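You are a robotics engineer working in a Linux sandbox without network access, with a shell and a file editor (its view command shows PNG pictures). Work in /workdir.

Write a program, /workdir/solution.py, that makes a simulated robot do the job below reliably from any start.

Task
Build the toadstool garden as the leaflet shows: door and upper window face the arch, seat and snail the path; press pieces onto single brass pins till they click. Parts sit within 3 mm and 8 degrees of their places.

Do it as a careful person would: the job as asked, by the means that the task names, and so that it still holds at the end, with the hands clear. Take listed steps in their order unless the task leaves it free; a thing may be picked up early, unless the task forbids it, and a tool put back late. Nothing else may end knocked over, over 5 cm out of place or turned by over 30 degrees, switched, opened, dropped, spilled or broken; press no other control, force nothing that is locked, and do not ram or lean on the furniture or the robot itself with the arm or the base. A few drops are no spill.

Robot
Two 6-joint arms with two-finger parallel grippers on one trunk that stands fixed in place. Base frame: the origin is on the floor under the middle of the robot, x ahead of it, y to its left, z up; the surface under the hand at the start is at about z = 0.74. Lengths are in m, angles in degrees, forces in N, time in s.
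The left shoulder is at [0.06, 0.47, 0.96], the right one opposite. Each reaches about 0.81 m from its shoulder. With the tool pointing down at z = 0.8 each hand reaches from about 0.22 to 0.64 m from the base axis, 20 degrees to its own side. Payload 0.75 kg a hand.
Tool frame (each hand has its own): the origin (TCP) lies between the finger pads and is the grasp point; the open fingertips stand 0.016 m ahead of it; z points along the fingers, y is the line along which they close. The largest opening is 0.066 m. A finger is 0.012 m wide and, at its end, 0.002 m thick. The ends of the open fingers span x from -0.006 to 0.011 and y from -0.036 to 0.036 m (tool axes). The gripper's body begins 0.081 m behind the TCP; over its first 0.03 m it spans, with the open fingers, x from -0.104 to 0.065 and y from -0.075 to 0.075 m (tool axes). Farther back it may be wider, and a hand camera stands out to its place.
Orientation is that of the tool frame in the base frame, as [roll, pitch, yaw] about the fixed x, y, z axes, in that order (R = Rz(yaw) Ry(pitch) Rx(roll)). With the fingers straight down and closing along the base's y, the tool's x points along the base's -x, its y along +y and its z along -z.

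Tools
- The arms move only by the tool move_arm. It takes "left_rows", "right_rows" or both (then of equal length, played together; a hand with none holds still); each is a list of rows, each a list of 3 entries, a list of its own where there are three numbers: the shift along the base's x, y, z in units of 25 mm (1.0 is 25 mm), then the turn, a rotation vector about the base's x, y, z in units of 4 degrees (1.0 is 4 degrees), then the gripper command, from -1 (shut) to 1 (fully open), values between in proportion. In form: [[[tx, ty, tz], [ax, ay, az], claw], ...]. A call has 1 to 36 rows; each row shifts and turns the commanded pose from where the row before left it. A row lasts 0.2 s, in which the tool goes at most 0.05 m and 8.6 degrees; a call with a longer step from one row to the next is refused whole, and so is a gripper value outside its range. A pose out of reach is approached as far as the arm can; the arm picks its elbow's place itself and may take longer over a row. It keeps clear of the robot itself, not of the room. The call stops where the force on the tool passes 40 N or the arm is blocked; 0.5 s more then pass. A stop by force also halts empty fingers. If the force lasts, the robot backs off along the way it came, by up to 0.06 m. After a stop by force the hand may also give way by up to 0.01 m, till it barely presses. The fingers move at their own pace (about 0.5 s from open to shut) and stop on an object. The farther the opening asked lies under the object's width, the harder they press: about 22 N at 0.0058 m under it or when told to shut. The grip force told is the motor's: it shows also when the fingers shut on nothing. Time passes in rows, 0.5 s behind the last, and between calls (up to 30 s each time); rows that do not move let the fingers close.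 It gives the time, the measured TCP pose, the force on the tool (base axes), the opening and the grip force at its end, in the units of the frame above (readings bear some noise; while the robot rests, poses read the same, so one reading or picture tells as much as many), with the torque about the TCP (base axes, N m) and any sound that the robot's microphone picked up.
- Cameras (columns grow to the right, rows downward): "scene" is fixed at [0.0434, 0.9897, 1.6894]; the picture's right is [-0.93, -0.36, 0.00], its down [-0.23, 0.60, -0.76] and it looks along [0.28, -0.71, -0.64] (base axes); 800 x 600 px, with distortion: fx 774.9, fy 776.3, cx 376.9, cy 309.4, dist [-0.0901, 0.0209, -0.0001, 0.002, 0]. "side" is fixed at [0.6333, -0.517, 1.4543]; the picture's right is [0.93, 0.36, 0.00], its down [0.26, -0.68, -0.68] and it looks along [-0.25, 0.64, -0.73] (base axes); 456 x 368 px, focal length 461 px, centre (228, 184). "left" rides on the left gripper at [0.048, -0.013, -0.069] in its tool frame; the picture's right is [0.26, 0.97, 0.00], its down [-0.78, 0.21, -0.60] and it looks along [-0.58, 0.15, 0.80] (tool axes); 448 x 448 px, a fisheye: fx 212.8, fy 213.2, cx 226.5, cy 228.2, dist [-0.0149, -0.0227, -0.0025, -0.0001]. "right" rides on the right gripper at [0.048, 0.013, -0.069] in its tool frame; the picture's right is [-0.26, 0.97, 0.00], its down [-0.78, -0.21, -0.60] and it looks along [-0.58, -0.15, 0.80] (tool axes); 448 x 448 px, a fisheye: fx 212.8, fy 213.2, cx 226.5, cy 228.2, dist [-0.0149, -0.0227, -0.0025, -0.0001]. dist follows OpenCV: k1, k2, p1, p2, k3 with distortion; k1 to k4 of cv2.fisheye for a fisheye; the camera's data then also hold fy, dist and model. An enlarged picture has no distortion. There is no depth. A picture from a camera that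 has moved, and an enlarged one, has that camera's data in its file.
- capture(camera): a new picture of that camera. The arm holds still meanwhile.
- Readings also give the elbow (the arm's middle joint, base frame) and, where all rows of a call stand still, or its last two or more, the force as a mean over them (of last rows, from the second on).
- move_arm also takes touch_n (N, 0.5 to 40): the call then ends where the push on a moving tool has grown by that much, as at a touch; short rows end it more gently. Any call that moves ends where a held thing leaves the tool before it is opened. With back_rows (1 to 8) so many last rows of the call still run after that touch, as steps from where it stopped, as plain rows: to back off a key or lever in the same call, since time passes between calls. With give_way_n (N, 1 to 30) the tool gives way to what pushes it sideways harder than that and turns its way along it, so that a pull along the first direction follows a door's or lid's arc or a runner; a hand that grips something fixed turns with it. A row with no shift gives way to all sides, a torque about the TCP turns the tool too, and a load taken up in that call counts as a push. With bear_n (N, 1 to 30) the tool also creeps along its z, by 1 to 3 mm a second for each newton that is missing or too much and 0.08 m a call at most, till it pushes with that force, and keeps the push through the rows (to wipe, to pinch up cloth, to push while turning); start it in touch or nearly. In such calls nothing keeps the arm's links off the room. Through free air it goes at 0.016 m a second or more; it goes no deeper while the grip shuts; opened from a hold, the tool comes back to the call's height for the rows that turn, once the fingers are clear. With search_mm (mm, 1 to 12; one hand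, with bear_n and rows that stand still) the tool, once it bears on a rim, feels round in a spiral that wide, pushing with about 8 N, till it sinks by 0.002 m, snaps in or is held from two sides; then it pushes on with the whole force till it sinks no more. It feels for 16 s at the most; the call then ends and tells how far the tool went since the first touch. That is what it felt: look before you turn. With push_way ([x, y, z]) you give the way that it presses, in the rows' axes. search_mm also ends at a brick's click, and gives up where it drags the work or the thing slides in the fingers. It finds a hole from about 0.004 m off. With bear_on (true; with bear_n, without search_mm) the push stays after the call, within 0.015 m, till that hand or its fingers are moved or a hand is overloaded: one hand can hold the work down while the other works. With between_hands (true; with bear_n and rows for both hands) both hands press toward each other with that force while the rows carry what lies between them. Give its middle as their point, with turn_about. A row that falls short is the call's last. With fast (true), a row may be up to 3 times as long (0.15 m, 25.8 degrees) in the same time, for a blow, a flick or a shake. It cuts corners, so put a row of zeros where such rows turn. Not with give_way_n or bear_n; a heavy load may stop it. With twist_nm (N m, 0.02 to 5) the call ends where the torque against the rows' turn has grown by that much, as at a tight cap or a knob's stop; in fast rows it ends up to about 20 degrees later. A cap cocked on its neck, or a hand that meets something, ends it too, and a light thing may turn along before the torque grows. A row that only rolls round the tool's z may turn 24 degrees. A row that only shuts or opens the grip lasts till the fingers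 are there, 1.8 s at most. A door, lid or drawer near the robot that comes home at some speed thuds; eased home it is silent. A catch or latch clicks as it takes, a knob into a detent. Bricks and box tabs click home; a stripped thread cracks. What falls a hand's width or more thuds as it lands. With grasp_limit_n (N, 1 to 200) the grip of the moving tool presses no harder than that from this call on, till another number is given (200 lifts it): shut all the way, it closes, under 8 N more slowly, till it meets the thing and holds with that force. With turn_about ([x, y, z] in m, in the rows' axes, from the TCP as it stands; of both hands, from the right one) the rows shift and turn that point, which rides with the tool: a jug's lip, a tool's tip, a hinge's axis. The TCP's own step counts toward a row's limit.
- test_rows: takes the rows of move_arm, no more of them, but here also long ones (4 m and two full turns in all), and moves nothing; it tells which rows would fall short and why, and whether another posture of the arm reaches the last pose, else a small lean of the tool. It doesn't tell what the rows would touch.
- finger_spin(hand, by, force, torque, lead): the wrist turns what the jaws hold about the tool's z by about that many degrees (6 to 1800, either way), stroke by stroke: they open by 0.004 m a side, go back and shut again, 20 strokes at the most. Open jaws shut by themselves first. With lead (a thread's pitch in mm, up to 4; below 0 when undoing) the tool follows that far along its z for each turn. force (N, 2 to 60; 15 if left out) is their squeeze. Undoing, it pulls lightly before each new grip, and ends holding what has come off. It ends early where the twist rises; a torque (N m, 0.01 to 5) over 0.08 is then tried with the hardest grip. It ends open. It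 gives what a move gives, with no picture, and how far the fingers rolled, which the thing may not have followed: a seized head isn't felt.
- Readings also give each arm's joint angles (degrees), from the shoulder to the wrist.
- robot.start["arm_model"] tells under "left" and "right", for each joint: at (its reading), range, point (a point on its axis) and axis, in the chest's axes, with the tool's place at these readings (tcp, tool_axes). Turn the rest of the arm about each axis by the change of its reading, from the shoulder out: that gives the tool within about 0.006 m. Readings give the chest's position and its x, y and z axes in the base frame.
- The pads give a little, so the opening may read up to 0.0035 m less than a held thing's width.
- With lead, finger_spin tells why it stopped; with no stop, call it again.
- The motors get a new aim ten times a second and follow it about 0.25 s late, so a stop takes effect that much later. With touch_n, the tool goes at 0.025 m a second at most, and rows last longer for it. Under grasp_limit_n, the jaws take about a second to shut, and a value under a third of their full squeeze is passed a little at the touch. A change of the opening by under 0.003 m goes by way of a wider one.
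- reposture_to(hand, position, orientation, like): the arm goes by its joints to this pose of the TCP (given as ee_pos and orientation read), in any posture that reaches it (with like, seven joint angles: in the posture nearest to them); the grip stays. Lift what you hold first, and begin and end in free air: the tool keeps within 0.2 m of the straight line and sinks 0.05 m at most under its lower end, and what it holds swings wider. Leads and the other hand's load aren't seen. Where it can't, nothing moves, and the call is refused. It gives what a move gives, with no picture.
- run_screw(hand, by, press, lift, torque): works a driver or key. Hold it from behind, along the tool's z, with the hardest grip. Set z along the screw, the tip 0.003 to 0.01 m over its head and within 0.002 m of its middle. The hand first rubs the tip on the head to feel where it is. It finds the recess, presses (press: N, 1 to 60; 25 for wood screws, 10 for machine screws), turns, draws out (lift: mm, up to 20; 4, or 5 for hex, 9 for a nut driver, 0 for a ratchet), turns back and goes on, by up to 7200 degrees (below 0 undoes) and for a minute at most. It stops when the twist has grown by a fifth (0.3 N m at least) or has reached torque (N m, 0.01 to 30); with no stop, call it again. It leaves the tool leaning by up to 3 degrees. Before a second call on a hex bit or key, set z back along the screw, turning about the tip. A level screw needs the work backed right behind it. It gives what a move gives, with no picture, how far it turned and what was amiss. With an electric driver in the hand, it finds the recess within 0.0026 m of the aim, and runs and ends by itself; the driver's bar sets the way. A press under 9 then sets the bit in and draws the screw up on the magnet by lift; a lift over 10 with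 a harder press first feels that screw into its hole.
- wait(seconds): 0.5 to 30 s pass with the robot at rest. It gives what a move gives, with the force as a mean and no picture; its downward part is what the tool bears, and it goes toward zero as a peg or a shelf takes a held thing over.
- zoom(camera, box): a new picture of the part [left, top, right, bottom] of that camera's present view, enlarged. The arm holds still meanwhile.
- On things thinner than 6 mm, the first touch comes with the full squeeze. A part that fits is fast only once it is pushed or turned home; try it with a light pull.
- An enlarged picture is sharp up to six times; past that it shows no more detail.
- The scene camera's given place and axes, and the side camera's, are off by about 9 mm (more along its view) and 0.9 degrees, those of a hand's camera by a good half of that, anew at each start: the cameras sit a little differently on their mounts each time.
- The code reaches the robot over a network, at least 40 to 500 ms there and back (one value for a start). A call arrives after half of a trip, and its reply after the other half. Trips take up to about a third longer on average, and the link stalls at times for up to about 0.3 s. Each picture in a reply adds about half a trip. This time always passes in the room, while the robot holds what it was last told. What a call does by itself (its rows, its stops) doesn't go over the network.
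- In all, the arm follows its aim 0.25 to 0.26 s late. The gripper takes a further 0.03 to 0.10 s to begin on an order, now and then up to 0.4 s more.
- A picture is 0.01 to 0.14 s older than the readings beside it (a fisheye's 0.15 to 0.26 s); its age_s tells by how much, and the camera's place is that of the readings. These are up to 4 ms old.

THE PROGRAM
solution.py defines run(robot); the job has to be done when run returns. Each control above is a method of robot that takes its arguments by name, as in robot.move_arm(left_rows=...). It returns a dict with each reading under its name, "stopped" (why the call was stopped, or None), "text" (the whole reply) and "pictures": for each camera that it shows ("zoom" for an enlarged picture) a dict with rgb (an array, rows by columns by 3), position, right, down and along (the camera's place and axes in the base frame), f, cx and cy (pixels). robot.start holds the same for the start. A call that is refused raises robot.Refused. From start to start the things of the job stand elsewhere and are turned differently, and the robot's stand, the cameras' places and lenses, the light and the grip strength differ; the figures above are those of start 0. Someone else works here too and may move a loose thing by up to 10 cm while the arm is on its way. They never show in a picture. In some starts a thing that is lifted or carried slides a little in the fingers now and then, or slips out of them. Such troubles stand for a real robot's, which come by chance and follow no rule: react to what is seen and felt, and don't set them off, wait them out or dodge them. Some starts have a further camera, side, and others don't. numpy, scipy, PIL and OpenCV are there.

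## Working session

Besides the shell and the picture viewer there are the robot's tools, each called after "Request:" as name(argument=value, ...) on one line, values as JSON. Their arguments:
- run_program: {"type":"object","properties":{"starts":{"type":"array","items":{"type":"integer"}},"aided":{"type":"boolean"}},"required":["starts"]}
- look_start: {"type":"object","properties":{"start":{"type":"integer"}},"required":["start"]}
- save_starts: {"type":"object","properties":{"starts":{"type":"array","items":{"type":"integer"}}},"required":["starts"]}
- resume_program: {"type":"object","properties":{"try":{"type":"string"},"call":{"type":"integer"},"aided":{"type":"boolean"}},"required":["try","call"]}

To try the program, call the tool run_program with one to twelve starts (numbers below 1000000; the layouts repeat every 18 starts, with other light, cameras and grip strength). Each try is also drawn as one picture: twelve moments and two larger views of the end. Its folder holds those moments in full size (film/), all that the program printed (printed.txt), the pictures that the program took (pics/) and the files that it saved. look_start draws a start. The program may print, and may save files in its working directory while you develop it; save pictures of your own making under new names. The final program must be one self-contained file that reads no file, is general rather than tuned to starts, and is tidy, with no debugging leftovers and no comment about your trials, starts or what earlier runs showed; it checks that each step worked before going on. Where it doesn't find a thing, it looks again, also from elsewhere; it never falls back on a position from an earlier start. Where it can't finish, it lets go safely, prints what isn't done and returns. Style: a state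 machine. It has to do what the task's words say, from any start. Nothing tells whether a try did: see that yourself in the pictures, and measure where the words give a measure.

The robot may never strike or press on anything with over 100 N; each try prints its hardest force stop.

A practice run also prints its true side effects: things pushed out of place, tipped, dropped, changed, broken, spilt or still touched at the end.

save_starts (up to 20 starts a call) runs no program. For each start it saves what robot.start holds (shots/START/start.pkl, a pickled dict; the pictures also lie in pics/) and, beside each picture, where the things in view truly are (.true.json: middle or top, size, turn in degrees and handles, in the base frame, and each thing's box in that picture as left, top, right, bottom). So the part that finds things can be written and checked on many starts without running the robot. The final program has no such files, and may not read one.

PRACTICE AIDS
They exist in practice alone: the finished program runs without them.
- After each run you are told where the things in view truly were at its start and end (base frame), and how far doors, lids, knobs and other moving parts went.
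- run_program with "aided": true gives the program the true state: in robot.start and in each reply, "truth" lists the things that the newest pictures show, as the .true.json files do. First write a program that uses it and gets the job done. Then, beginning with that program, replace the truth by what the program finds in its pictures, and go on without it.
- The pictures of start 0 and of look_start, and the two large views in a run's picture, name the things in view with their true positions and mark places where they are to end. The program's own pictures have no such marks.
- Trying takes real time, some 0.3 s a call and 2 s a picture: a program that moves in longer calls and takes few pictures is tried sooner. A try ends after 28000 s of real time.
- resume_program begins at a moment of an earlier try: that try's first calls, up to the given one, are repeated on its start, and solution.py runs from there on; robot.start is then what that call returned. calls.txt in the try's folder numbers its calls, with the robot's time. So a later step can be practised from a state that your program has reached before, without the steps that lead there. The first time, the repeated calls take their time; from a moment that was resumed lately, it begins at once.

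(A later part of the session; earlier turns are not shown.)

```bash
cd /workdir && ls src dev && wc -l src/*.py dev/*.py && cat src/a_head.py src/b_geometry.py src/c_shapes.py src/d_kit.py
```

```text
dev:
arm1.pkl
arm1.py
arm2.py
base0.py
base1.py
base2.py
base3.py
build.py
cal2.pkl
cal2.py
cal3.py
core.py
e_kin.py
efit.py
fric.py
fric2.py
fric3.py
fric4.py
fric5.py
gauge.pkl
head.py
k2.py
kin.py
leaf_full.png
mfit.pkl
mfit.py
pics1.pkl
pics2.pkl
rect.py
t1.py
t2.py
v.png
x_close.py
x_survey.py

src:
a_head.py
b_geometry.py
c_shapes.py
d_kit.py
e_vision.py
f_lawn.py
g_arm.py
    27 src/a_head.py
    61 src/b_geometry.py
    52 src/c_shapes.py
    37 src/d_kit.py
   188 src/e_vision.py
   119 src/f_lawn.py
   199 src/g_arm.py
    37 dev/arm1.py
    39 dev/arm2.py
    16 dev/base0.py
    30 dev/base1.py
    64 dev/base2.py
    54 dev/base3.py
     7 dev/build.py
    35 dev/cal2.py
    24 dev/cal3.py
   683 dev/core.py
    37 dev/e_kin.py
    35 dev/efit.py
    41 dev/fric.py
    14 dev/fric2.py
    22 dev/fric3.py
    17 dev/fric4.py
    17 dev/fric5.py
     6 dev/head.py
   104 dev/k2.py
    38 dev/kin.py
    68 dev/mfit.py
    18 dev/rect.py
    51 dev/t1.py
     8 dev/t2.py
    36 dev/x_close.py
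    69 dev/x_survey.py
  2253 total
"""Builds the toadstool garden of the leaflet with two soft arms and their hand cameras.

The grass on the base serves as a ruler: it calibrates the arms and tells where a
camera is while a piece goes onto its pins. Pieces are found by fitting their
shapes to the pictures. Lengths are in metres and angles in radians, but the
shapes of the kit are given in millimetres.
"""
import itertools
import math
from dataclasses import dataclass, field

import cv2
import numpy as np
from numpy.linalg import norm
from scipy.optimize import least_squares
from scipy.spatial import ConvexHull
from scipy.spatial.transform import Rotation

MM = 0.001
DEG = math.pi / 180
cv2.setNumThreads(1)


class Trouble(Exception):
    """A step did not work out."""


# ---------------------------------------------------------------- geometry

def rot(vector):
    return cv2.Rodrigues(np.asarray(vector, float))[0]


def rot_log(matrix):
    return Rotation.from_matrix(matrix).as_rotvec()


def pose(position=(0, 0, 0), turn=None):
    matrix = np.eye(4)
    matrix[:3, 3] = position
    if turn is not None:
        matrix[:3, :3] = turn
    return matrix


def upright(x, y, z, yaw=0.0):
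    return pose((x, y, z), rot((0, 0, yaw)))


def inv(matrix):
    return pose(-matrix[:3, :3].T @ matrix[:3, 3], matrix[:3, :3].T)


def apply(matrix, points):
    return np.asarray(points, float) @ matrix[:3, :3].T + matrix[:3, 3]


def nudged(matrix, step):
    """The pose shifted by step[:3] and turned about its own origin by step[3:]."""
    return pose(matrix[:3, 3] + step[:3], rot(step[3:]) @ matrix[:3, :3])


def raised(matrix, height):
    return pose(matrix[:3, 3] + (0, 0, height), matrix[:3, :3])


def gap(start, end):
    """The step that nudges one pose into another."""
    return np.r_[end[:3, 3] - start[:3, 3], rot_log(end[:3, :3] @ start[:3, :3].T)]


def yaw_of(matrix):
    return math.atan2(matrix[1, 0] - matrix[0, 1], matrix[0, 0] + matrix[1, 1])


def lean_of(matrix):
    return math.acos(np.clip(matrix[2, 2], -1, 1))


def wrap(angle, period=2 * math.pi):
    return (angle + period / 2) % period - period / 2


def hand_axes(heading, tilt):
    """Tool axes with the fingers leaning towards the heading and the camera trailing."""
    return rot((0, 0, heading)) @ rot((0, math.pi - tilt, 0))




# ---------------------------------------------------------------- shapes

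class Solid:
    """A convex body of one colour; a shape is a list of these."""

    def __init__(self, colour, millimetres):
        points = np.asarray(millimetres, float) * MM
        hull = ConvexHull(points)
        self.colour = colour
        self.points = points[hull.vertices]
        self.planes = np.unique(hull.equations.round(6), axis=0).astype(np.float32)

    def entry(self, origin, rays):
        """How far along each ray the solid begins; infinite for a miss."""
        slope = rays.astype(np.float32) @ self.planes[:, :3].T
        room = -(self.planes @ np.append(origin, 1).astype(np.float32))
        reach = room / np.where(slope == 0, 1e-12, slope)
        enter = np.where(slope < 0, reach, -np.inf).max(1)
        leave = np.where(slope >= 0, reach, np.inf).min(1)
        return np.where(enter < leave, enter, np.inf)


def lathe(profile, x=0.0, y=0.0, sides=24):
    """Points of a body turned about the vertical through (x, y), from (radius, height) pairs."""
    angles = np.arange(sides) * 2 * math.pi / sides
    swell = 2 / (1 + math.cos(math.pi / sides))
    return np.array([(x + r * swell * math.cos(a), y + r * swell * math.sin(a), z)
                     for r, z in profile for a in angles])


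def box(xs, ys, zs):
    return np.array(list(itertools.product(xs, ys, zs)), float)


def slab(length, width, corner, low, high):
    return np.vstack([lathe([(corner, low), (corner, high)], x, y, 40)
                      for x in (corner - length / 2, length / 2 - corner)
                      for y in (corner - width / 2, width / 2 - corner)])


def rod(start, end, radius, sides=12):
    start, way = np.array(start, float), np.subtract(end, start)
    turn = Rotation.align_vectors([way], [(0, 0, 1)])[0].as_matrix()
    return lathe([(radius, 0), (radius, norm(way))], sides=sides) @ turn.T + start


def brass_pin(x, y, z=0.0):
    return Solid("brass", lathe([(2.5, z), (2.5, z + 7.8), (1.3, z + 9)], x, y, 12))


# ---------------------------------------------------------------- the kit

# The base's frame lies in the middle of the lawn, with y from the arch to the ring.
LAWN_SIZE = np.array([240, 170]) * MM
LAWN_HEIGHT = 18 * MM
RING = (0, 32)
PINS = [(-88, 58), (85, 60), (-72, 10), (-70, -36), (55, 8), (73, -34), (-28, -35),
        (33, -23), (33, -43), (93.5, 17), (106.5, 17)]
PINS += [(side * x, y) for side in (-1, 1)
         for x, y in ((106, -18), (106, -54), (37, -71), (73, -71), (14, -71))]
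LAWN = [Solid("grass", slab(240, 170, 18, -0.8, 0))]
BASE = LAWN + [brass_pin(x, y) for x, y in PINS]
BASE += [Solid("stone", lathe([(1, 0), (1, 0.05)]) * (6.24, 5.16, 1) + (k % 2 * 2 - 1, -5.1 - 14.28 * k, 0))
         for k in range(6)]

# Each colour in shade and in full light, as seen by a camera that shows the grass as GRASS.
GRASS = np.array([90.0, 120.0, 66.0])
COLOURS = {
    "grass": [(40, 58, 30), (110, 145, 80)],
    "brass": [(60, 55, 10), (150, 115, 35)],
    "stone": [(110, 105, 100), (190, 185, 175)],
    "black": [(12, 12, 12), (62, 62, 64)],
    "white": [(90, 86, 78), (235, 232, 224)],
    "brown": [(35, 22, 13), (95, 60, 38)],
    "blue": [(15, 35, 70), (42, 80, 145)],
    "orange": [(110, 55, 18), (215, 120, 45)],
    "beige": [(90, 80, 62), (215, 195, 160)],
    "yellow": [(140, 110, 20), (235, 195, 55)],
    "amber": [(150, 120, 55), (235, 195, 95)],
    "purple": [(45, 25, 85), (110, 65, 175)],
    "red": [(80, 20, 17), (190, 55, 45)],
    "grey": [(60, 60, 60), (165, 165, 160)],
    "water": [(22, 52, 70), (45, 92, 120)],
    "fir": [(18, 40, 22), (48, 95, 55)],
}
```

```bash
cd /workdir && cat src/e_vision.py src/f_lawn.py
```

```text
# ---------------------------------------------------------------- pictures

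def colour_space(rgb):
    red, green, blue = np.moveaxis(np.log(np.asarray(rgb, np.float32) + 12), -1, 0)
    return np.stack([(red - green) / 0.06, (blue - green) / 0.07, (red + green + blue) / 0.5], -1)


def likeness_tables():
    """For each colour, how much every RGB value looks like it, from 0 to 1."""
    levels = np.arange(64) * 4 + 2
    values = colour_space(np.stack(np.meshgrid(levels, levels, levels, indexing="ij"), -1).reshape(-1, 3))
    tables = {}
    for name, shades in COLOURS.items():
        shades = colour_space(shades)
        nearest = np.inf
        for dark, light in zip(shades, shades[1:]):
            span = light - dark
            along = np.clip((values - dark) @ span / (span @ span), 0, 1)
            nearest = np.minimum(nearest, ((values - dark - along[:, None] * span) ** 2).sum(1))
        tables[name] = (1 / (1 + (nearest / 5) ** 2)).astype(np.float32)
    return tables


LIKENESS = likeness_tables()


def colour_index(rgb):
    level = np.clip(rgb, 0, 255).astype(np.int32) // 4
    return level[..., 0] * 4096 + level[..., 1] * 64 + level[..., 2]


def greenish(rgb):
    return (rgb[..., 1] > 1.14 * rgb[..., 0] + 2) & (rgb[..., 1] > 1.4 * rgb[..., 2] + 2)


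class Picture:
    """A picture without distortion, its camera's pose and what stands in the way."""

    def __init__(self, data, place, gain=1.0, hand=()):
        self.rgb = cv2.GaussianBlur((data["rgb"] * gain).astype(np.float32), (0, 0), 0.6)
        self.size = np.array(self.rgb.shape[1::-1])
        self.focal, self.centre = data["f"], np.array([data["cx"], data["cy"]])
        self.place = place
        self.hand = list(hand)

    def project(self, points):
        seen = apply(inv(self.place), points)
        return seen[..., :2] / np.maximum(seen[..., 2:], MM) * self.focal + self.centre

    def rays(self, pixels):
        flat = (np.asarray(pixels, float) - self.centre) / self.focal
        return np.concatenate([flat, np.ones_like(flat[..., :1])], -1) @ self.place[:3, :3].T

    def onto_level(self, pixels, height):
        rays, eye = self.rays(pixels), self.place[:3, 3]
        return eye + rays * (height - eye[2]) / np.minimum(rays[..., 2:], -0.05)

    def holds(self, pixels, margin=3):
        return ((pixels > margin) & (pixels < self.size - 1 - margin)).all(-1)

    def colours_at(self, pixels):
        pixels = pixels.astype(np.float32)
        return cv2.remap(self.rgb, pixels[..., 0], pixels[..., 1], cv2.INTER_LINEAR,
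                         borderMode=cv2.BORDER_REPLICATE)

    def likeness(self, colour):
        return LIKENESS[colour][colour_index(self.rgb)]

    def cover(self, solids, place, margin):
        """Mask of the pixels that the solids cover."""
        mask = np.zeros(self.size[::-1], np.uint8)
        for solid in solids:
            pixels = np.clip(self.project(apply(place, solid.points)), -9999, 9999)
            cv2.fillConvexPoly(mask, cv2.convexHull(pixels.round().astype(np.int32)), 1)
        return cv2.dilate(mask, np.ones((2 * margin + 1,) * 2)) > 0

    def slopes(self, points, pivot):
        """Change of the points' pixels with a shift and a turn about the pivot."""
        axes = self.place[:3, :3]
        seen = (points - self.place[:3, 3]) @ axes
        shift = (axes.T[:2] - seen[:, :2, None] / seen[:, 2:, None] * axes[:, 2]) * self.focal / seen[:, 2:, None]
        return np.concatenate([shift, np.cross((points - pivot)[:, None], shift)], -1)


@dataclass
class Outline:
    points: np.ndarray      # in the shape's frame
    pixels: np.ndarray
    normals: np.ndarray
    colours: np.ndarray


def trace(picture, shape, place, others=(), spacing=3.0):
    """The visible borders of a shape's colours; others are (shape, place) pairs that may hide them."""
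    samples, frames = [], []
    for solid in shape:
        pixels = picture.project(apply(place, solid.points))
        frames.append((solid, place, pixels, True))
        corner = cv2.convexHull(pixels.astype(np.float32), returnPoints=False).ravel()
        after = np.roll(corner, -1)
        sides = pixels[after] - pixels[corner]
        lengths = norm(sides, axis=1) + 1e-9
        ends = np.cumsum(lengths)
        at = np.arange(0.5, ends[-1], max(spacing, ends[-1] / 400))
        k = np.searchsorted(ends, at)
        share = ((ends[k] - at) / lengths[k])[:, None]
        samples.append((solid.points[corner[k]] * share + solid.points[after[k]] * (1 - share),
                        sides[k][:, ::-1] * (1, -1) / lengths[k, None], np.full(len(k), solid.colour)))
    for solids, where in [*others, (picture.hand, picture.place)]:
        frames += [(solid, where, picture.project(apply(where, solid.points)), False) for solid in solids]
    points, normals, colours = (np.concatenate(column) for column in zip(*samples))
    world = apply(place, points)
    pixels = picture.project(world)
    depth = apply(inv(picture.place), world)[:, 2]
    keep = picture.holds(pixels) & (depth > 0.02)
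    beside = pixels + 1.5 * normals
    rays = picture.rays(beside)
    for solid, where, spread, own in frames:
        near = np.flatnonzero(keep & ((beside > spread.min(0)) & (beside < spread.max(0))).all(1))
        if len(near):
            entry = solid.entry(apply(inv(where), picture.place[:3, 3]), rays[near] @ where[:3, :3])
            merged = own & (colours[near] == solid.colour) & np.isfinite(entry)
            keep[near[merged | (entry < depth[near] - 1.2 * MM)]] = False
    return Outline(points[keep], pixels[keep], normals[keep], colours[keep])


def find_edges(picture, outline, span):
    """Offsets along the normals to the likeliest edge of the right colour, and its worth from 0 to 1."""
    steps = np.arange(-span - 2.5, span + 2.6, 0.5)
    strip = picture.colours_at(outline.pixels[:, None] + outline.normals[:, None] * steps[:, None])
    index = colour_index(strip)
    like = np.zeros(index.shape, np.float32)
    for colour in np.unique(outline.colours):
        rows = outline.colours == colour
        like[rows] = LIKENESS[colour][index[rows]]
    change = norm(strip[:, 6:-4] - strip[:, 4:-6], axis=2)
    before, after = norm(strip[:, 5:-5] - strip[:, 3:-7], axis=2), norm(strip[:, 7:-3] - strip[:, 5:-5], axis=2)
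    inside, outside = np.maximum(like[:, :-10], like[:, 2:-8]), like[:, 10:]
    contrast = ((strip[:, 9:-1] - strip[:, 1:-9]) ** 2).sum(2)
    worth = ((change >= before) & (change >= after)) * contrast / (contrast + 250) * inside * (1 - 0.8 * outside)
    worth *= change / (change.max(1, keepdims=True) * 0.3 + change * 0.7 + 1e-6)
    best = np.argmax(worth * np.exp(-(steps[5:-5] / span) ** 2), 1)
    pick = np.arange(len(best)), best
    bend = before[pick] + after[pick] - 2 * change[pick] - 1e-6
    return steps[5:-5][best] + 0.5 * np.clip((before[pick] - after[pick]) / (2 * bend), -1, 1), worth[pick]


UPRIGHT = np.array([50 * MM, 50 * MM, 1.0 * MM, 0.01 * DEG, 0.01 * DEG, 60 * DEG])
FREE = np.array([50 * MM] * 3 + [30 * DEG] * 3)


@dataclass
class Fit:
    place: np.ndarray
    support: float = 0.0    # share of the outline that lies on fitting edges
    length: int = 0         # number of outline points in view
    certainty: np.ndarray = None


def fit_shape(pictures, shape, place, freedom, spans=(6, 4, 2, 2), others=(), prior=None):
    """Moves the shape till its outline lies on the pictures' edges.

    freedom holds the standard deviations about the prior pose, or a whole covariance matrix.
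    """
    prior = place if prior is None else prior
    stiffness = np.linalg.inv(freedom) if freedom.ndim == 2 else np.diag(freedom ** -2.0)
    fit = Fit(place)
    for span in spans:
        found = []
        for picture in pictures:
            outline = trace(picture, shape, fit.place, others)
            if len(outline.points):
                slopes = picture.slopes(apply(fit.place, outline.points), fit.place[:3, 3])
                found.append((np.einsum("ni,nij->nj", outline.normals, slopes), *find_edges(picture, outline, span)))
        if not found:
            return Fit(fit.place)
        slopes, offsets, worth = (np.concatenate(column) for column in zip(*found))
        step = np.zeros(6)
        for width in (span / 2, span / 3, span / 4, span / 4):
            weights = worth / (width ** 2 + (offsets - slopes @ step) ** 2) / 3
            certainty = slopes.T @ (slopes * weights[:, None])
            step = np.linalg.solve(certainty + stiffness,
                                   slopes.T @ (weights * offsets) + stiffness @ gap(fit.place, prior))
        support = np.mean((np.abs(offsets - slopes @ step) < 1.2) * np.minimum(worth / 0.25, 1))
        fit = Fit(nudged(fit.place, step), support, len(worth), certainty)
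    return fit


# ---------------------------------------------------------------- the lawn as a ruler

def green_patch(picture, height):
    """Rough pose of the base from the largest green patch, or None if no patch has its size."""
    green = cv2.morphologyEx(greenish(picture.rgb).astype(np.uint8), cv2.MORPH_OPEN, np.ones((3, 3)))
    borders = cv2.findContours(green, cv2.RETR_EXTERNAL, cv2.CHAIN_APPROX_SIMPLE)[0]
    if not borders:
        return None
    flat = picture.onto_level(max(borders, key=cv2.contourArea)[:, 0], height)[:, :2]
    middle, sides, angle = cv2.minAreaRect(flat.astype(np.float32))
    if not 0.1 < max(sides) < 0.4:
        return None
    return upright(*middle, height, (angle if sides[0] > sides[1] else angle + 90) * DEG)


class Lawn:
    """A map of the grass, made from one picture of the whole base."""

    CELL = 0.35 * MM

    def __init__(self, picture, base):
        self.texture, self.mask = self.flatten(picture, base)[:2]
        self.keypoints = self.describe(self.texture, self.mask)

    def spots(self, cells, border=0.0):
        flat = np.asarray(cells, float) * self.CELL - LAWN_SIZE / 2 - border
        return np.c_[flat, np.zeros(len(flat))]

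    def flatten(self, picture, base, border=0.0):
        """The grain of the grass seen from straight above, and where there is grass."""
        size = ((LAWN_SIZE + 2 * border) / self.CELL).astype(int)
        corners = box((0, size[0]), (0, size[1]), (0,))[:, :2]
        view = inv(picture.place) @ base
        lens = np.array([[picture.focal, 0, picture.centre[0]], [0, picture.focal, picture.centre[1]], [0, 0, 1]])
        cells = np.array([[self.CELL, 0, 0], [0, self.CELL, 0], [0, 0, 1.0]])
        cells[:2, 2] = self.spots(corners, border)[0, :2]
        warp = lens @ view[:3, [0, 1, 3]] @ cells
        flat = cv2.warpPerspective(picture.rgb, warp, tuple(size), flags=cv2.WARP_INVERSE_MAP | cv2.INTER_CUBIC)
        mask = cv2.morphologyEx(greenish(flat).astype(np.uint8), cv2.MORPH_CLOSE, np.ones((3, 3)))
        mask = cv2.erode(mask, np.ones((5, 5))).astype(np.float32)
        grain = cv2.GaussianBlur(np.log(np.maximum(flat[..., 0] + flat[..., 1], 0) + 8), (0, 0), 1.0)
        shade = cv2.GaussianBlur(grain * mask, (0, 0), 7) / (cv2.GaussianBlur(mask, (0, 0), 7) + 1e-3)
        return (grain - shade) * mask, mask, warp

    @staticmethod
    def describe(texture, mask):
        grey = np.clip(128 + 600 * texture, 0, 255).astype(np.uint8)
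        keypoints, descriptors = cv2.SIFT_create(2500, contrastThreshold=0.02).detectAndCompute(grey, mask.astype(np.uint8))
        return np.float32([keypoint.pt for keypoint in keypoints]), descriptors

    def match_keypoints(self, picture, base):
        texture, mask, warp = self.flatten(picture, base, 0.06)
        cells, descriptors = self.describe(texture, mask)
        if len(cells) < 12:
            return None
        pairs = np.array([(best.queryIdx, best.trainIdx)
                          for best, second in cv2.BFMatcher().knnMatch(descriptors, self.keypoints[1], 2)
                          if best.distance < 0.8 * second.distance])
        if len(pairs) < 12:
            return None
        here, there = cells[pairs[:, 0]], self.keypoints[0][pairs[:, 1]]
        agree = cv2.findHomography(here, there, cv2.RANSAC, 3)[1].ravel() > 0
        if agree.sum() < 12:
            return None
        return self.spots(there[agree]), cv2.perspectiveTransform(here[None, agree], warp)[0]

    def match_patches(self, picture, base, span):
        texture, mask, warp = self.flatten(picture, base)
        half, edge = 12, 12 + span
        usable = np.minimum(cv2.blur(mask, (2 * half,) * 2), cv2.blur(self.mask, (2 * half,) * 2)) > 0.9
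        here, there = [], []
        for y, x in np.argwhere(usable[edge:-edge:20, edge:-edge:20]) * 20 + edge:
            scores = cv2.matchTemplate(self.texture[y - edge:y + edge + 1, x - edge:x + edge + 1],
                                       texture[y - half:y + half + 1, x - half:x + half + 1], cv2.TM_CCOEFF_NORMED)
            _, peak, _, (i, j) = cv2.minMaxLoc(scores)
            if peak > 0.6 and 0 < i < 2 * span and 0 < j < 2 * span:
                low, high = scores[[j, j - 1], [i - 1, i]], scores[[j, j + 1], [i + 1, i]]
                here.append((x, y))
                there.append((x + i - span, y + j - span) + (low - high) / (2 * (low + high - 2 * peak) - 1e-9))
        if len(here) < 12:
            return None
        return self.spots(there), cv2.perspectiveTransform(np.float64([here]), warp)[0]

    @staticmethod
    def solve(picture, base, matches, freedom):
        """The base's pose that puts the matched spots on their pixels, and how many agree with it."""
        spots, pixels = matches
        pivot = pose(spots.mean(0))
        place = prior = base @ pivot
        for width in (30, 10, 3, 1, 0.5, 0.3, 0.3):
            world = apply(place, spots - pivot[:3, 3])
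            misses = pixels - picture.project(world)
            weights = np.repeat(1 / (width ** 2 + (misses ** 2).sum(1)), 2)
            slopes = picture.slopes(world, place[:3, 3]).reshape(-1, 6)
            place = nudged(place, np.linalg.solve(slopes.T @ (slopes * weights[:, None]) + np.diag(freedom ** -2.0),
                                                  slopes.T @ (weights * misses.ravel()) + gap(place, prior) / freedom ** 2))
        return place @ inv(pivot), np.sum(norm(misses, axis=1) < 1)

    def locate(self, picture, base, freedom=FREE):
        """Pose of the base as this picture shows it, or None."""
        for rough in (False, True):
            if rough:
                matches = self.match_keypoints(picture, base)
                if matches is None:
                    return None
                base = self.solve(picture, base, matches, FREE)[0]
            place = base
            for span in (10, 4):
                matches = self.match_patches(picture, place, span)
                if matches is None:
                    break
                place, agreeing = self.solve(picture, place, matches, freedom)
                if agreeing < max(10, 0.6 * len(matches[0])):
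                    break
            else:
                return place
        return None
```

```bash
cd /workdir && cat src/g_arm.py dev/x_survey.py dev/t1.py dev/build.py
```

```text
# ---------------------------------------------------------------- the arms

JOINT_LOW = np.array([-120, -60, 2, -100, 8, -168]) * DEG
JOINT_HIGH = np.array([120, 68, 150, 100, 122, 168]) * DEG
LONGEST_REACH = 0.59
JOINT_PLAY = np.array([0.26, 0.85, 0.45, 0.15, 0.15, 0.25]) * DEG
DROOP_PER_METRE = np.array([0, 2.3, 2.4, 0, 0, 0]) * DEG
FULL_OPENING = 66 * MM


# A finger's sections: (z, inner y, outer y, least x, greatest x) in the tool's frame, shut.
FINGER = [(16, 0, 1.5, -0.8, 9.3), (-33, 3, 24, -23, 24.5), (-42, 3.5, 26, -27, 29), (-72, 5, 26, -20, 20)]


def finger_points(opening):
    """Corners of both fingers in the tool's frame, in millimetres."""
    finger = np.vstack([box((left, right), (inner, outer), (z,)) for z, inner, outer, left, right in FINGER])
    finger[:, 1] += opening / MM / 2
    return finger, finger * (1, -1, 1)


class Arm:
    """One arm with its camera. Poses are true poses; offsets and mount turn readings into them."""

    def __init__(self, robot, side):
        self.robot, self.side = robot, side
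        self.sign = 1 if side == "left" else -1
        model = robot.start["arm_model"][side]
        points = np.array(model["point"])
        upper = points[3] - points[1]
        self.shoulder = points[1] + robot.start["chest position"]
        self.upper, self.fore = norm(upper), norm(points[5] - points[3])
        self.hand = norm(model["tcp"] - points[5])
        self.crook = math.atan2(norm(upper[:2]), upper[2]) - model["at"][1] * DEG
        self.offsets = np.zeros(6)
        self.take(robot.start)
        self.lens = robot.start["pictures"][side]
        axes = np.array([self.lens[name] for name in ("right", "down", "along")]).T
        self.mount = inv(self.read_pose) @ pose(self.lens["position"], Rotation.from_matrix(axes).as_matrix())
        self.gain = np.ones(3)
        self.aim = self.read_pose
        self.senses = np.zeros(6)
        self.claw = 1.0

    # ---- kinematics

    def frames(self, joints):
        """The tool's pose, and each joint's axis and a point on it."""
        waist = rot((0, 0, joints[0]))
        slope = joints[1] + self.crook
        elbow = self.shoulder + waist @ (math.sin(slope), 0, math.cos(slope)) * self.upper
        fore = waist @ rot((0, joints[1] + joints[2] - math.pi / 2, 0)) @ rot((joints[3], 0, 0))
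        wrist = elbow + fore[:, 0] * self.fore
        hand = fore @ rot((0, joints[4], 0)) @ rot((joints[5], 0, 0)) @ rot((0, math.pi / 2, 0))
        axes = np.array([(0, 0, 1), waist[:, 1], waist[:, 1], fore[:, 0], fore[:, 1], hand[:, 2]])
        points = np.array([self.shoulder, self.shoulder, elbow, wrist, wrist, wrist])
        return pose(wrist + hand[:, 2] * self.hand, hand), axes, points

    def forward(self, joints):
        return self.frames(joints)[0]

    def inverse(self, tool):
        x, y, z = tool[:3, 3] - tool[:3, 2] * self.hand - self.shoulder
        out = math.hypot(x, y)
        cosine = min((out ** 2 + z ** 2 - self.upper ** 2 - self.fore ** 2) / (2 * self.upper * self.fore), 1)
        bend = math.acos(cosine)
        waist, elbow = math.atan2(y, x), bend + self.crook
        shoulder = math.atan2(out, z) - math.atan2(self.fore * math.sin(bend), self.upper + self.fore * cosine) - self.crook
        fore = rot((0, 0, waist)) @ rot((0, shoulder + elbow - math.pi / 2, 0))
        wrist = fore.T @ tool[:3, :3] @ rot((0, -math.pi / 2, 0))
        return np.array([waist, shoulder, elbow, math.atan2(wrist[1, 0], -wrist[2, 0]),
                         math.acos(np.clip(wrist[0, 0], -1, 1)), math.atan2(wrist[0, 1], wrist[0, 2])])

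    def stretch(self, tool):
        return norm(tool[:3, 3] - tool[:3, 2] * self.hand - self.shoulder)

    def reaches(self, tool):
        if self.stretch(tool) > LONGEST_REACH:
            return False
        joints = self.inverse(tool)
        return bool(((joints > JOINT_LOW) & (joints < JOINT_HIGH)).all())

    def bearing(self, point):
        return math.atan2(point[1] - self.shoulder[1], point[0] - self.shoulder[0])

    def take(self, reply):
        self.reply = reply
        turn = Rotation.from_euler("xyz", reply[self.side + "_orientation"], degrees=True).as_matrix()
        self.read_pose = pose(reply[self.side + "_ee_pos"], turn)
        self.opening = reply[self.side + "_opening"]
        told = np.delete(reply[self.side + "_joint angles"], 2) * DEG * np.where([1, 0, 0, 1, 0, 1], -self.sign, 1)
        self.read_joints = told + np.clip(self.inverse(self.read_pose) - told, -0.05 * DEG, 0.05 * DEG)

    @property
    def joints(self):
        return self.read_joints + self.offsets

    @property
    def tool(self):
        return self.forward(self.joints)

    # ---- motion

    def command_for(self, joints, senses):
        """The pose to command so that the joints, moving in these senses, stop at these angles."""
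        tool, axes, points = self.frames(joints)
        levers = -np.cross(axes, tool[:3, 3] - 0.12 * tool[:3, 2] - points)[:, 2]
        return self.forward(joints - self.offsets - DROOP_PER_METRE * levers + JOINT_PLAY * senses)

    def play(self, commands, **options):
        """Runs through commanded poses; returns why the arm was stopped, if it was."""
        rows = []
        for command in commands:
            step = gap(self.aim, command)
            count = int(max(norm(step[:3]) / 0.048, norm(step[3:]) / (8.4 * DEG))) + 1
            step /= count
            rows += [[(step[:3] / 0.025).tolist(), (step[3:] / (4 * DEG)).tolist(), float(self.claw)]] * count
            self.aim = command
        for first in range(0, len(rows), 36):
            self.take(self.robot.move_arm(**{self.side + "_rows": rows[first:first + 36]}, **options))
            if self.reply["stopped"]:
                self.aim = self.read_pose
                return self.reply["stopped"]
        return None

    def follow(self, path, **options):
        """Moves through joint angles, taking up each joint's play where it turns round."""
        commands, before = [], self.joints
        for joints in path:
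            self.senses = np.clip(self.senses + (joints - before) / (0.15 * DEG), -1, 1)
            commands.append(self.command_for(joints, self.senses))
            before = joints
        return self.play(commands, **options)

    def line(self, start, end, stride):
        step = gap(start, end)
        count = int(max(norm(step[:3]), 0.25 * norm(step[3:])) / stride) + 1
        return [self.inverse(nudged(start, step * k / count)) for k in range(1, count + 1)]

    def swing(self, start, end):
        count = int(np.max(np.abs(end - start) / (np.array([4, 4, 6, 8, 8, 8]) * DEG))) + 1
        return list(np.linspace(start, end, count + 1)[1:])

    def reposture(self, tool):
        """Goes to a pose in free air, and so makes the commanded pose known again."""
        self.senses = np.zeros(6)
        self.aim = self.command_for(self.inverse(tool), self.senses)
        self.take(self.robot.reposture_to(
            hand=self.side, position=self.aim[:3, 3].tolist(),
            orientation=Rotation.from_matrix(self.aim[:3, :3]).as_euler("xyz", degrees=True).tolist()))

    # ---- camera

    def snap(self, point, half_angle):
        """An enlarged picture about the direction of a point."""
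        camera = self.tool @ self.mount
        x, y, z = apply(inv(camera), point)
        off = math.hypot(x, y) + 1e-9
        middle = np.array([x, y]) / off * min(math.atan2(off, z), 62 * DEG - 1.2 * half_angle) * self.lens["f"]
        middle += self.lens["cx"], self.lens["cy"]
        half = half_angle * self.lens["f"]
        reply = self.robot.zoom(camera=self.side, box=np.r_[middle - half, middle + half].round().astype(int).tolist())
        if self.side + "_ee_pos" in reply:
            self.take(reply)
        hand = [Solid("black", apply(inv(self.mount), points * MM) / MM) for points in finger_points(self.opening)]
        return Picture(reply["pictures"]["zoom"], self.tool @ self.mount, self.gain, hand)

    def viewpoint(self, point, distance, heading, slant, dip=14 * DEG):
        """The tool pose that shows a point from this distance and direction, dip above the picture's middle."""
        camera = hand_axes(heading, slant + dip) @ rot((0, 0, math.pi / 2))
        sight = hand_axes(heading, slant)[:, 2]
        return pose(point - distance * sight, camera) @ inv(self.mount)


def calibrate(sightings, base):
    """Fits joint offsets and camera mounts to (arm, joint readings, camera pose on the base) triples."""
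    arms = list(dict.fromkeys(arm for arm, _, _ in sightings))
    per_arm = np.r_[np.array([1.5, 0.7, 0.7, 3, 2, 3]) * DEG, [4 * MM] * 3, [0.4 * DEG] * 3]
    spread = np.r_[50 * MM, 50 * MM, 1.5 * MM, 20 * DEG, np.tile(per_arm, len(arms))]
    noise = np.array([0.3 * MM] * 3 + [0.08 * DEG] * 3)

    def unpack(values):
        values = values * spread
        place = upright(*(base[:3, 3] + values[:3]), yaw_of(base) + values[3])
        return place, {arm: (own[:6], nudged(arm.mount, own[6:])) for arm, own in zip(arms, values[4:].reshape(-1, 12))}

    def misses(values):
        place, found = unpack(values)
        return np.concatenate([gap(arm.forward(joints + found[arm][0]) @ found[arm][1], place @ camera) / noise
                               for arm, joints, camera in sightings] + [values])

    values = least_squares(misses, np.zeros(len(spread))).x
    solution = least_squares(misses, values, loss="soft_l1", f_scale=2)
    place, found = unpack(solution.x)
    for arm in arms:
        arm.offsets, arm.mount = found[arm]
    return place, np.sqrt(np.mean(solution.fun ** 2))


import pickle, time
def dump(name, obj): pickle.dump(obj, open(name, 'wb'))
class Rec:
    def __init__(s, robot): s._r = robot; s.start = robot.start; s.Refused = robot.Refused; s.log = []; s.last = None
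    def __getattr__(s, name):
        def call(**kw):
            r = getattr(s._r, name)(**kw); s.last = r
            s.log.append((name, kw, {k: v for k, v in r.items() if k not in ('pictures', 'truth')})); return r
        return call
def camplace(c): return pose(c['position'], Rotation.from_matrix(np.array([c['right'], c['down'], c['along']]).T).as_matrix())
def travel(arm, tool):
    start, end = arm.joints, arm.inverse(tool)
    floor = min(arm.tool[2, 3], tool[2, 3]) - 0.01
    path = arm.swing(start, end)
    path = [arm.inverse(raised(arm.forward(q), max(0, floor - arm.forward(q)[2, 3]))) for q in path]
    stop = arm.follow(path + [end])
    if stop: print('stop', stop)
def park(arm):
    return arm.forward(np.array([-arm.sign * 5, -5, 95, 0, 85, 0]) * DEG)
def view(arm, point, distance, turn=0, slant=15, dip=14, roll=0):
    for s in range(slant, 70, 3):
        T = arm.viewpoint(point, distance, arm.bearing(point) + turn * DEG, s * DEG, dip * DEG) @ upright(0, 0, 0, roll * DEG)
        if arm.reaches(T): return T, s
    return None, 99
def setup(robot, shots):
    arms = [Arm(robot, s) for s in ('left', 'right')]
    def snap(arm, point, half, tag):
        p = arm.snap(point, half * DEG)
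        shots.append(dict(tag=tag, side=arm.side, data=robot.last['pictures']['zoom'], q=arm.read_joints, opening=arm.opening, aim=arm.aim, senses=arm.senses)); return p
    for a in arms: a.reposture(park(a))
    c = robot.start['pictures']['scene']
    t = robot.start['truth']; t = t['things'] if isinstance(t, dict) else t
    b = [x for x in t if x['name'] == 'garden base'][0]
    P = np.array(b['centre'][:2] + [0.758])
    order = sorted(arms, key=lambda a: norm(P - a.shoulder)); lawn = None; sight = []
    for a in order:
        travel(a, view(a, P, 0.32, dip=12)[0]); p = snap(a, P, 26, 'whole')
        a.gain = GRASS / np.median(p.rgb[greenish(p.rgb)], 0); p.rgb *= a.gain.astype(np.float32)
        if lawn is None:
            base = green_patch(p, 0.758)
            f = fit_shape([p], LAWN, base, FREE, (24, 12, 6, 3))
            f = max((fit_shape([p], BASE, f.place @ upright(0, 0, 0, k), FREE, (4, 3, 2, 2)) for k in (0, math.pi)), key=lambda x: x.support)
            print('ref', f.support); lawn = Lawn(p, f.place); base = upright(*f.place[:2, 3], 0.758, yaw_of(f.place))
        seen = lawn.locate(p, base); sight.append((a, a.read_joints, inv(seen) @ p.place)); shots[-1]['cam'] = sight[-1][2]
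        toward = (a.shoulder - P) * (1, 1, 0); toward /= norm(toward); across = np.cross((0, 0, 1), toward)
        for u, v, d, turn, slant, dip, roll in [(0.03, .04, .2, 50, 30, 8, 0), (0.03, 0, .36, 20, 56, 10, 0), (0.03, .02, .2, 0, 52, 10, 0), (0.05, 0, .19, -45, 40, 14, 0), (0.03, -.04, .22, -80, 25, 5, 0), (0.05, 0, .36, -15, 40, 14, 20), (0.05, 0, .19, 0, 15, 10, 30), (-.03, 0, .2, 0, 30, 16, -30), (0.05, 0, .22, 85, 25, 8, 0)]:
            Q = P + u * toward + v * across
            for k in (1, 0.8, 0.6, 0.4, 0.2, 0):
                T, s = view(a, Q, d, turn * k, slant, dip, roll)
                if T is not None and T[2, 3] > 0.835: break
            else: print('skip', a.side, turn); continue
            travel(a, T); p = snap(a, Q, min(22, 4.6 / d), 'cal'); s2 = lawn.locate(p, seen)
            if s2 is None: print('nolawn'); continue
            sight.append((a, a.read_joints, inv(s2) @ p.place)); shots[-1]['cam'] = sight[-1][2]
        travel(a, raised(a.tool, 0.08)); travel(a, park(a))
    base, rms = calibrate(sight, base)
    print('cal', round(rms, 2), len(sight), base[:3, 3].round(4), round(yaw_of(base) / DEG, 1), b['centre'], b['yaw'])
    return arms, base, lawn, snap, t
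def run(robot):
    robot = Rec(robot); shots = []; t0 = time.process_time()
    arms, base, lawn, snap, t = setup(robot, shots)
    for a in arms:
        for x, y in [(.32, .3), (.33, .1), (.34, -.08), (.5, -.14), (.5, .14), (.66, -.06), (.67, .1), (.65, .29), (.49, .33)]:
            Q = np.array([x, y * a.sign, 0.75]); T, s = view(a, Q, 0.33, slant=27, dip=12)
            if T is None: print('skip', Q); continue
            travel(a, T); snap(a, Q, 24, 'survey')
        travel(a, park(a))
    dump('data.pkl', dict(start=robot.start, shots=shots, base=base, arms={a.side: (a.offsets, a.mount, a.gain) for a in arms}, log=robot.log, truth=t))
    print('cpu', time.process_time() - t0)
import sys; sys.path.insert(0,'/workdir/dev')
from core import *
import pickle,time
np.set_printoptions(precision=2,suppress=True,linewidth=170)
def camplace(c):
    u,_,vt=np.linalg.svd(np.array([c['right'],c['down'],c['along']]).T); return pose(c['position'],u@vt)
def draw(pic,shape,place,others=(),scale=2,img=None,col=(0,255,255)):
    im=cv2.resize(np.clip(pic.rgb*1.25,0,255).astype(np.uint8),None,fx=scale,fy=scale,interpolation=cv2.INTER_CUBIC) if img is None else img
    o=trace(pic,shape,place,others,spacing=2)
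    for p in ((o.pixels+0.5)*scale-0.5).round().astype(int): im[p[1],p[0]]=col
    return im
def show(ims,cols=3,name='v'):
    h=max(i.shape[0] for i in ims); w=max(i.shape[1] for i in ims)
    ims=[np.pad(i,((0,h-i.shape[0]),(0,w-i.shape[1]),(0,0))) for i in ims]
    ims+= [0*ims[0]]*(-len(ims)%cols)
    cv2.imwrite(f'/workdir/dev/{name}.png',np.vstack([np.hstack(ims[i:i+cols]) for i in range(0,len(ims),cols)])[...,::-1])
if __name__=='__main__':
    st,log=pickle.load(open('runs/004_start0/log.pkl','rb'))
    c=log[0][5]; p=Picture(c,camplace(c)); g=GRASS/np.median(p.rgb[greenish(p.rgb)],0); p=Picture(c,camplace(c),g)
    b=green_patch(p,0.758); t=time.time()
    f=fit_shape([p],LAWN,b,FREE,(24,12,6,3)); print(f.support)
    fs=[fit_shape([p],BASE,f.place@upright(0,0,0,a),FREE,(4,3,2,2)) for a in (0,math.pi)]; print([x.support for x in fs],time.time()-t)
    f=max(fs,key=lambda x:x.support)
    L=Lawn(p,f.place); ims=[draw(p,BASE,f.place,scale=1)]
    for l in log[4:30:3]:
        c=l[5]; p=Picture(c,camplace(c),GRASS/(87,114,63)); t=time.time()
        b=L.locate(p,f.place); t1=time.time(); b2=L.locate(p,b); t2=time.time()
        ff=fit_shape([p],BASE,b,FREE,(2,2)); print(round(t1-t,2),round(t2-t1,2),gap(b,b2)/([MM]*3+[DEG]*3),gap(b,ff.place)/([MM]*3+[DEG]*3),round(ff.support,2))
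    ims.append(draw(p,BASE,b)); show(ims,2)

import types
def load(path):
    D=pickle.load(open(path,'rb')); A={}
    for side,(o,m,g) in D['arms'].items():
        a=Arm(types.SimpleNamespace(start=D['start']),side); a.offsets,a.mount,a.gain=o,m,g; A[side]=a
    for s in D['shots']:
        a=A[s['side']]; s['tool']=a.forward(s['q']+a.offsets)
        s['pic']=Picture(s['data'],s['tool']@a.mount,a.gain,[Solid('black',apply(inv(a.mount),p*MM)/MM) for p in finger_points(s['opening'])])
    D['A']=A; return D

def section(pic,place,axis,level,ur,vr,sc=4,grid=10,gamma=0.6,gain=1.0):
    """picture drawn on a plane of the frame; axis = normal (0: x -> u=y ; 1: y -> u=x; or a vector u), v = z up"""
    u=np.arange(ur[0],ur[1],1/sc); v=np.arange(vr[1],vr[0],-1/sc); U,V=np.meshgrid(u,v); L=np.full_like(U,level)
    P=np.stack([L,U,V] if axis==0 else [U,L,V] if axis==1 else [U,V,L],-1)*MM
    im=(255*np.clip(pic.colours_at(pic.project(apply(place,P)))*gain/255,0,1)**gamma).astype(np.uint8)
    ov=im.copy()
    for g in range(int(np.ceil(ur[0]/grid))*grid,ur[1],grid):
        x=int(round((g-ur[0])*sc)); cv2.line(ov,(x,0),(x,9999),(0,0,255) if g else (255,0,0),1); cv2.putText(im,str(g),(x+1,10),0,0.35,(0,0,0),1); cv2.putText(ov,str(g),(x+1,10),0,0.35,(0,0,0),1)
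    for g in range(int(np.ceil(vr[0]/grid))*grid,vr[1],grid):
        y=int(round((vr[1]-g)*sc)); cv2.line(ov,(0,y),(9999,y),(0,0,255) if g else (255,0,0),1); cv2.putText(im,str(g),(1,y-1),0,0.35,(0,0,0),1); cv2.putText(ov,str(g),(1,y-1),0,0.35,(0,0,0),1)
    return cv2.addWeighted(im,0.7,ov,0.3,0)
import glob,sys,os
os.chdir('/workdir')
core=''.join(open(f).read() for f in sorted(glob.glob('src/*.py')))
open('dev/core.py','w').write(core)
if len(sys.argv)>1:
    extra=''.join('\n\n'+open(f).read() for f in sys.argv[1:] if f!='final')
    open('solution.py','w').write((core+extra).rstrip('\n')+'\n')
```

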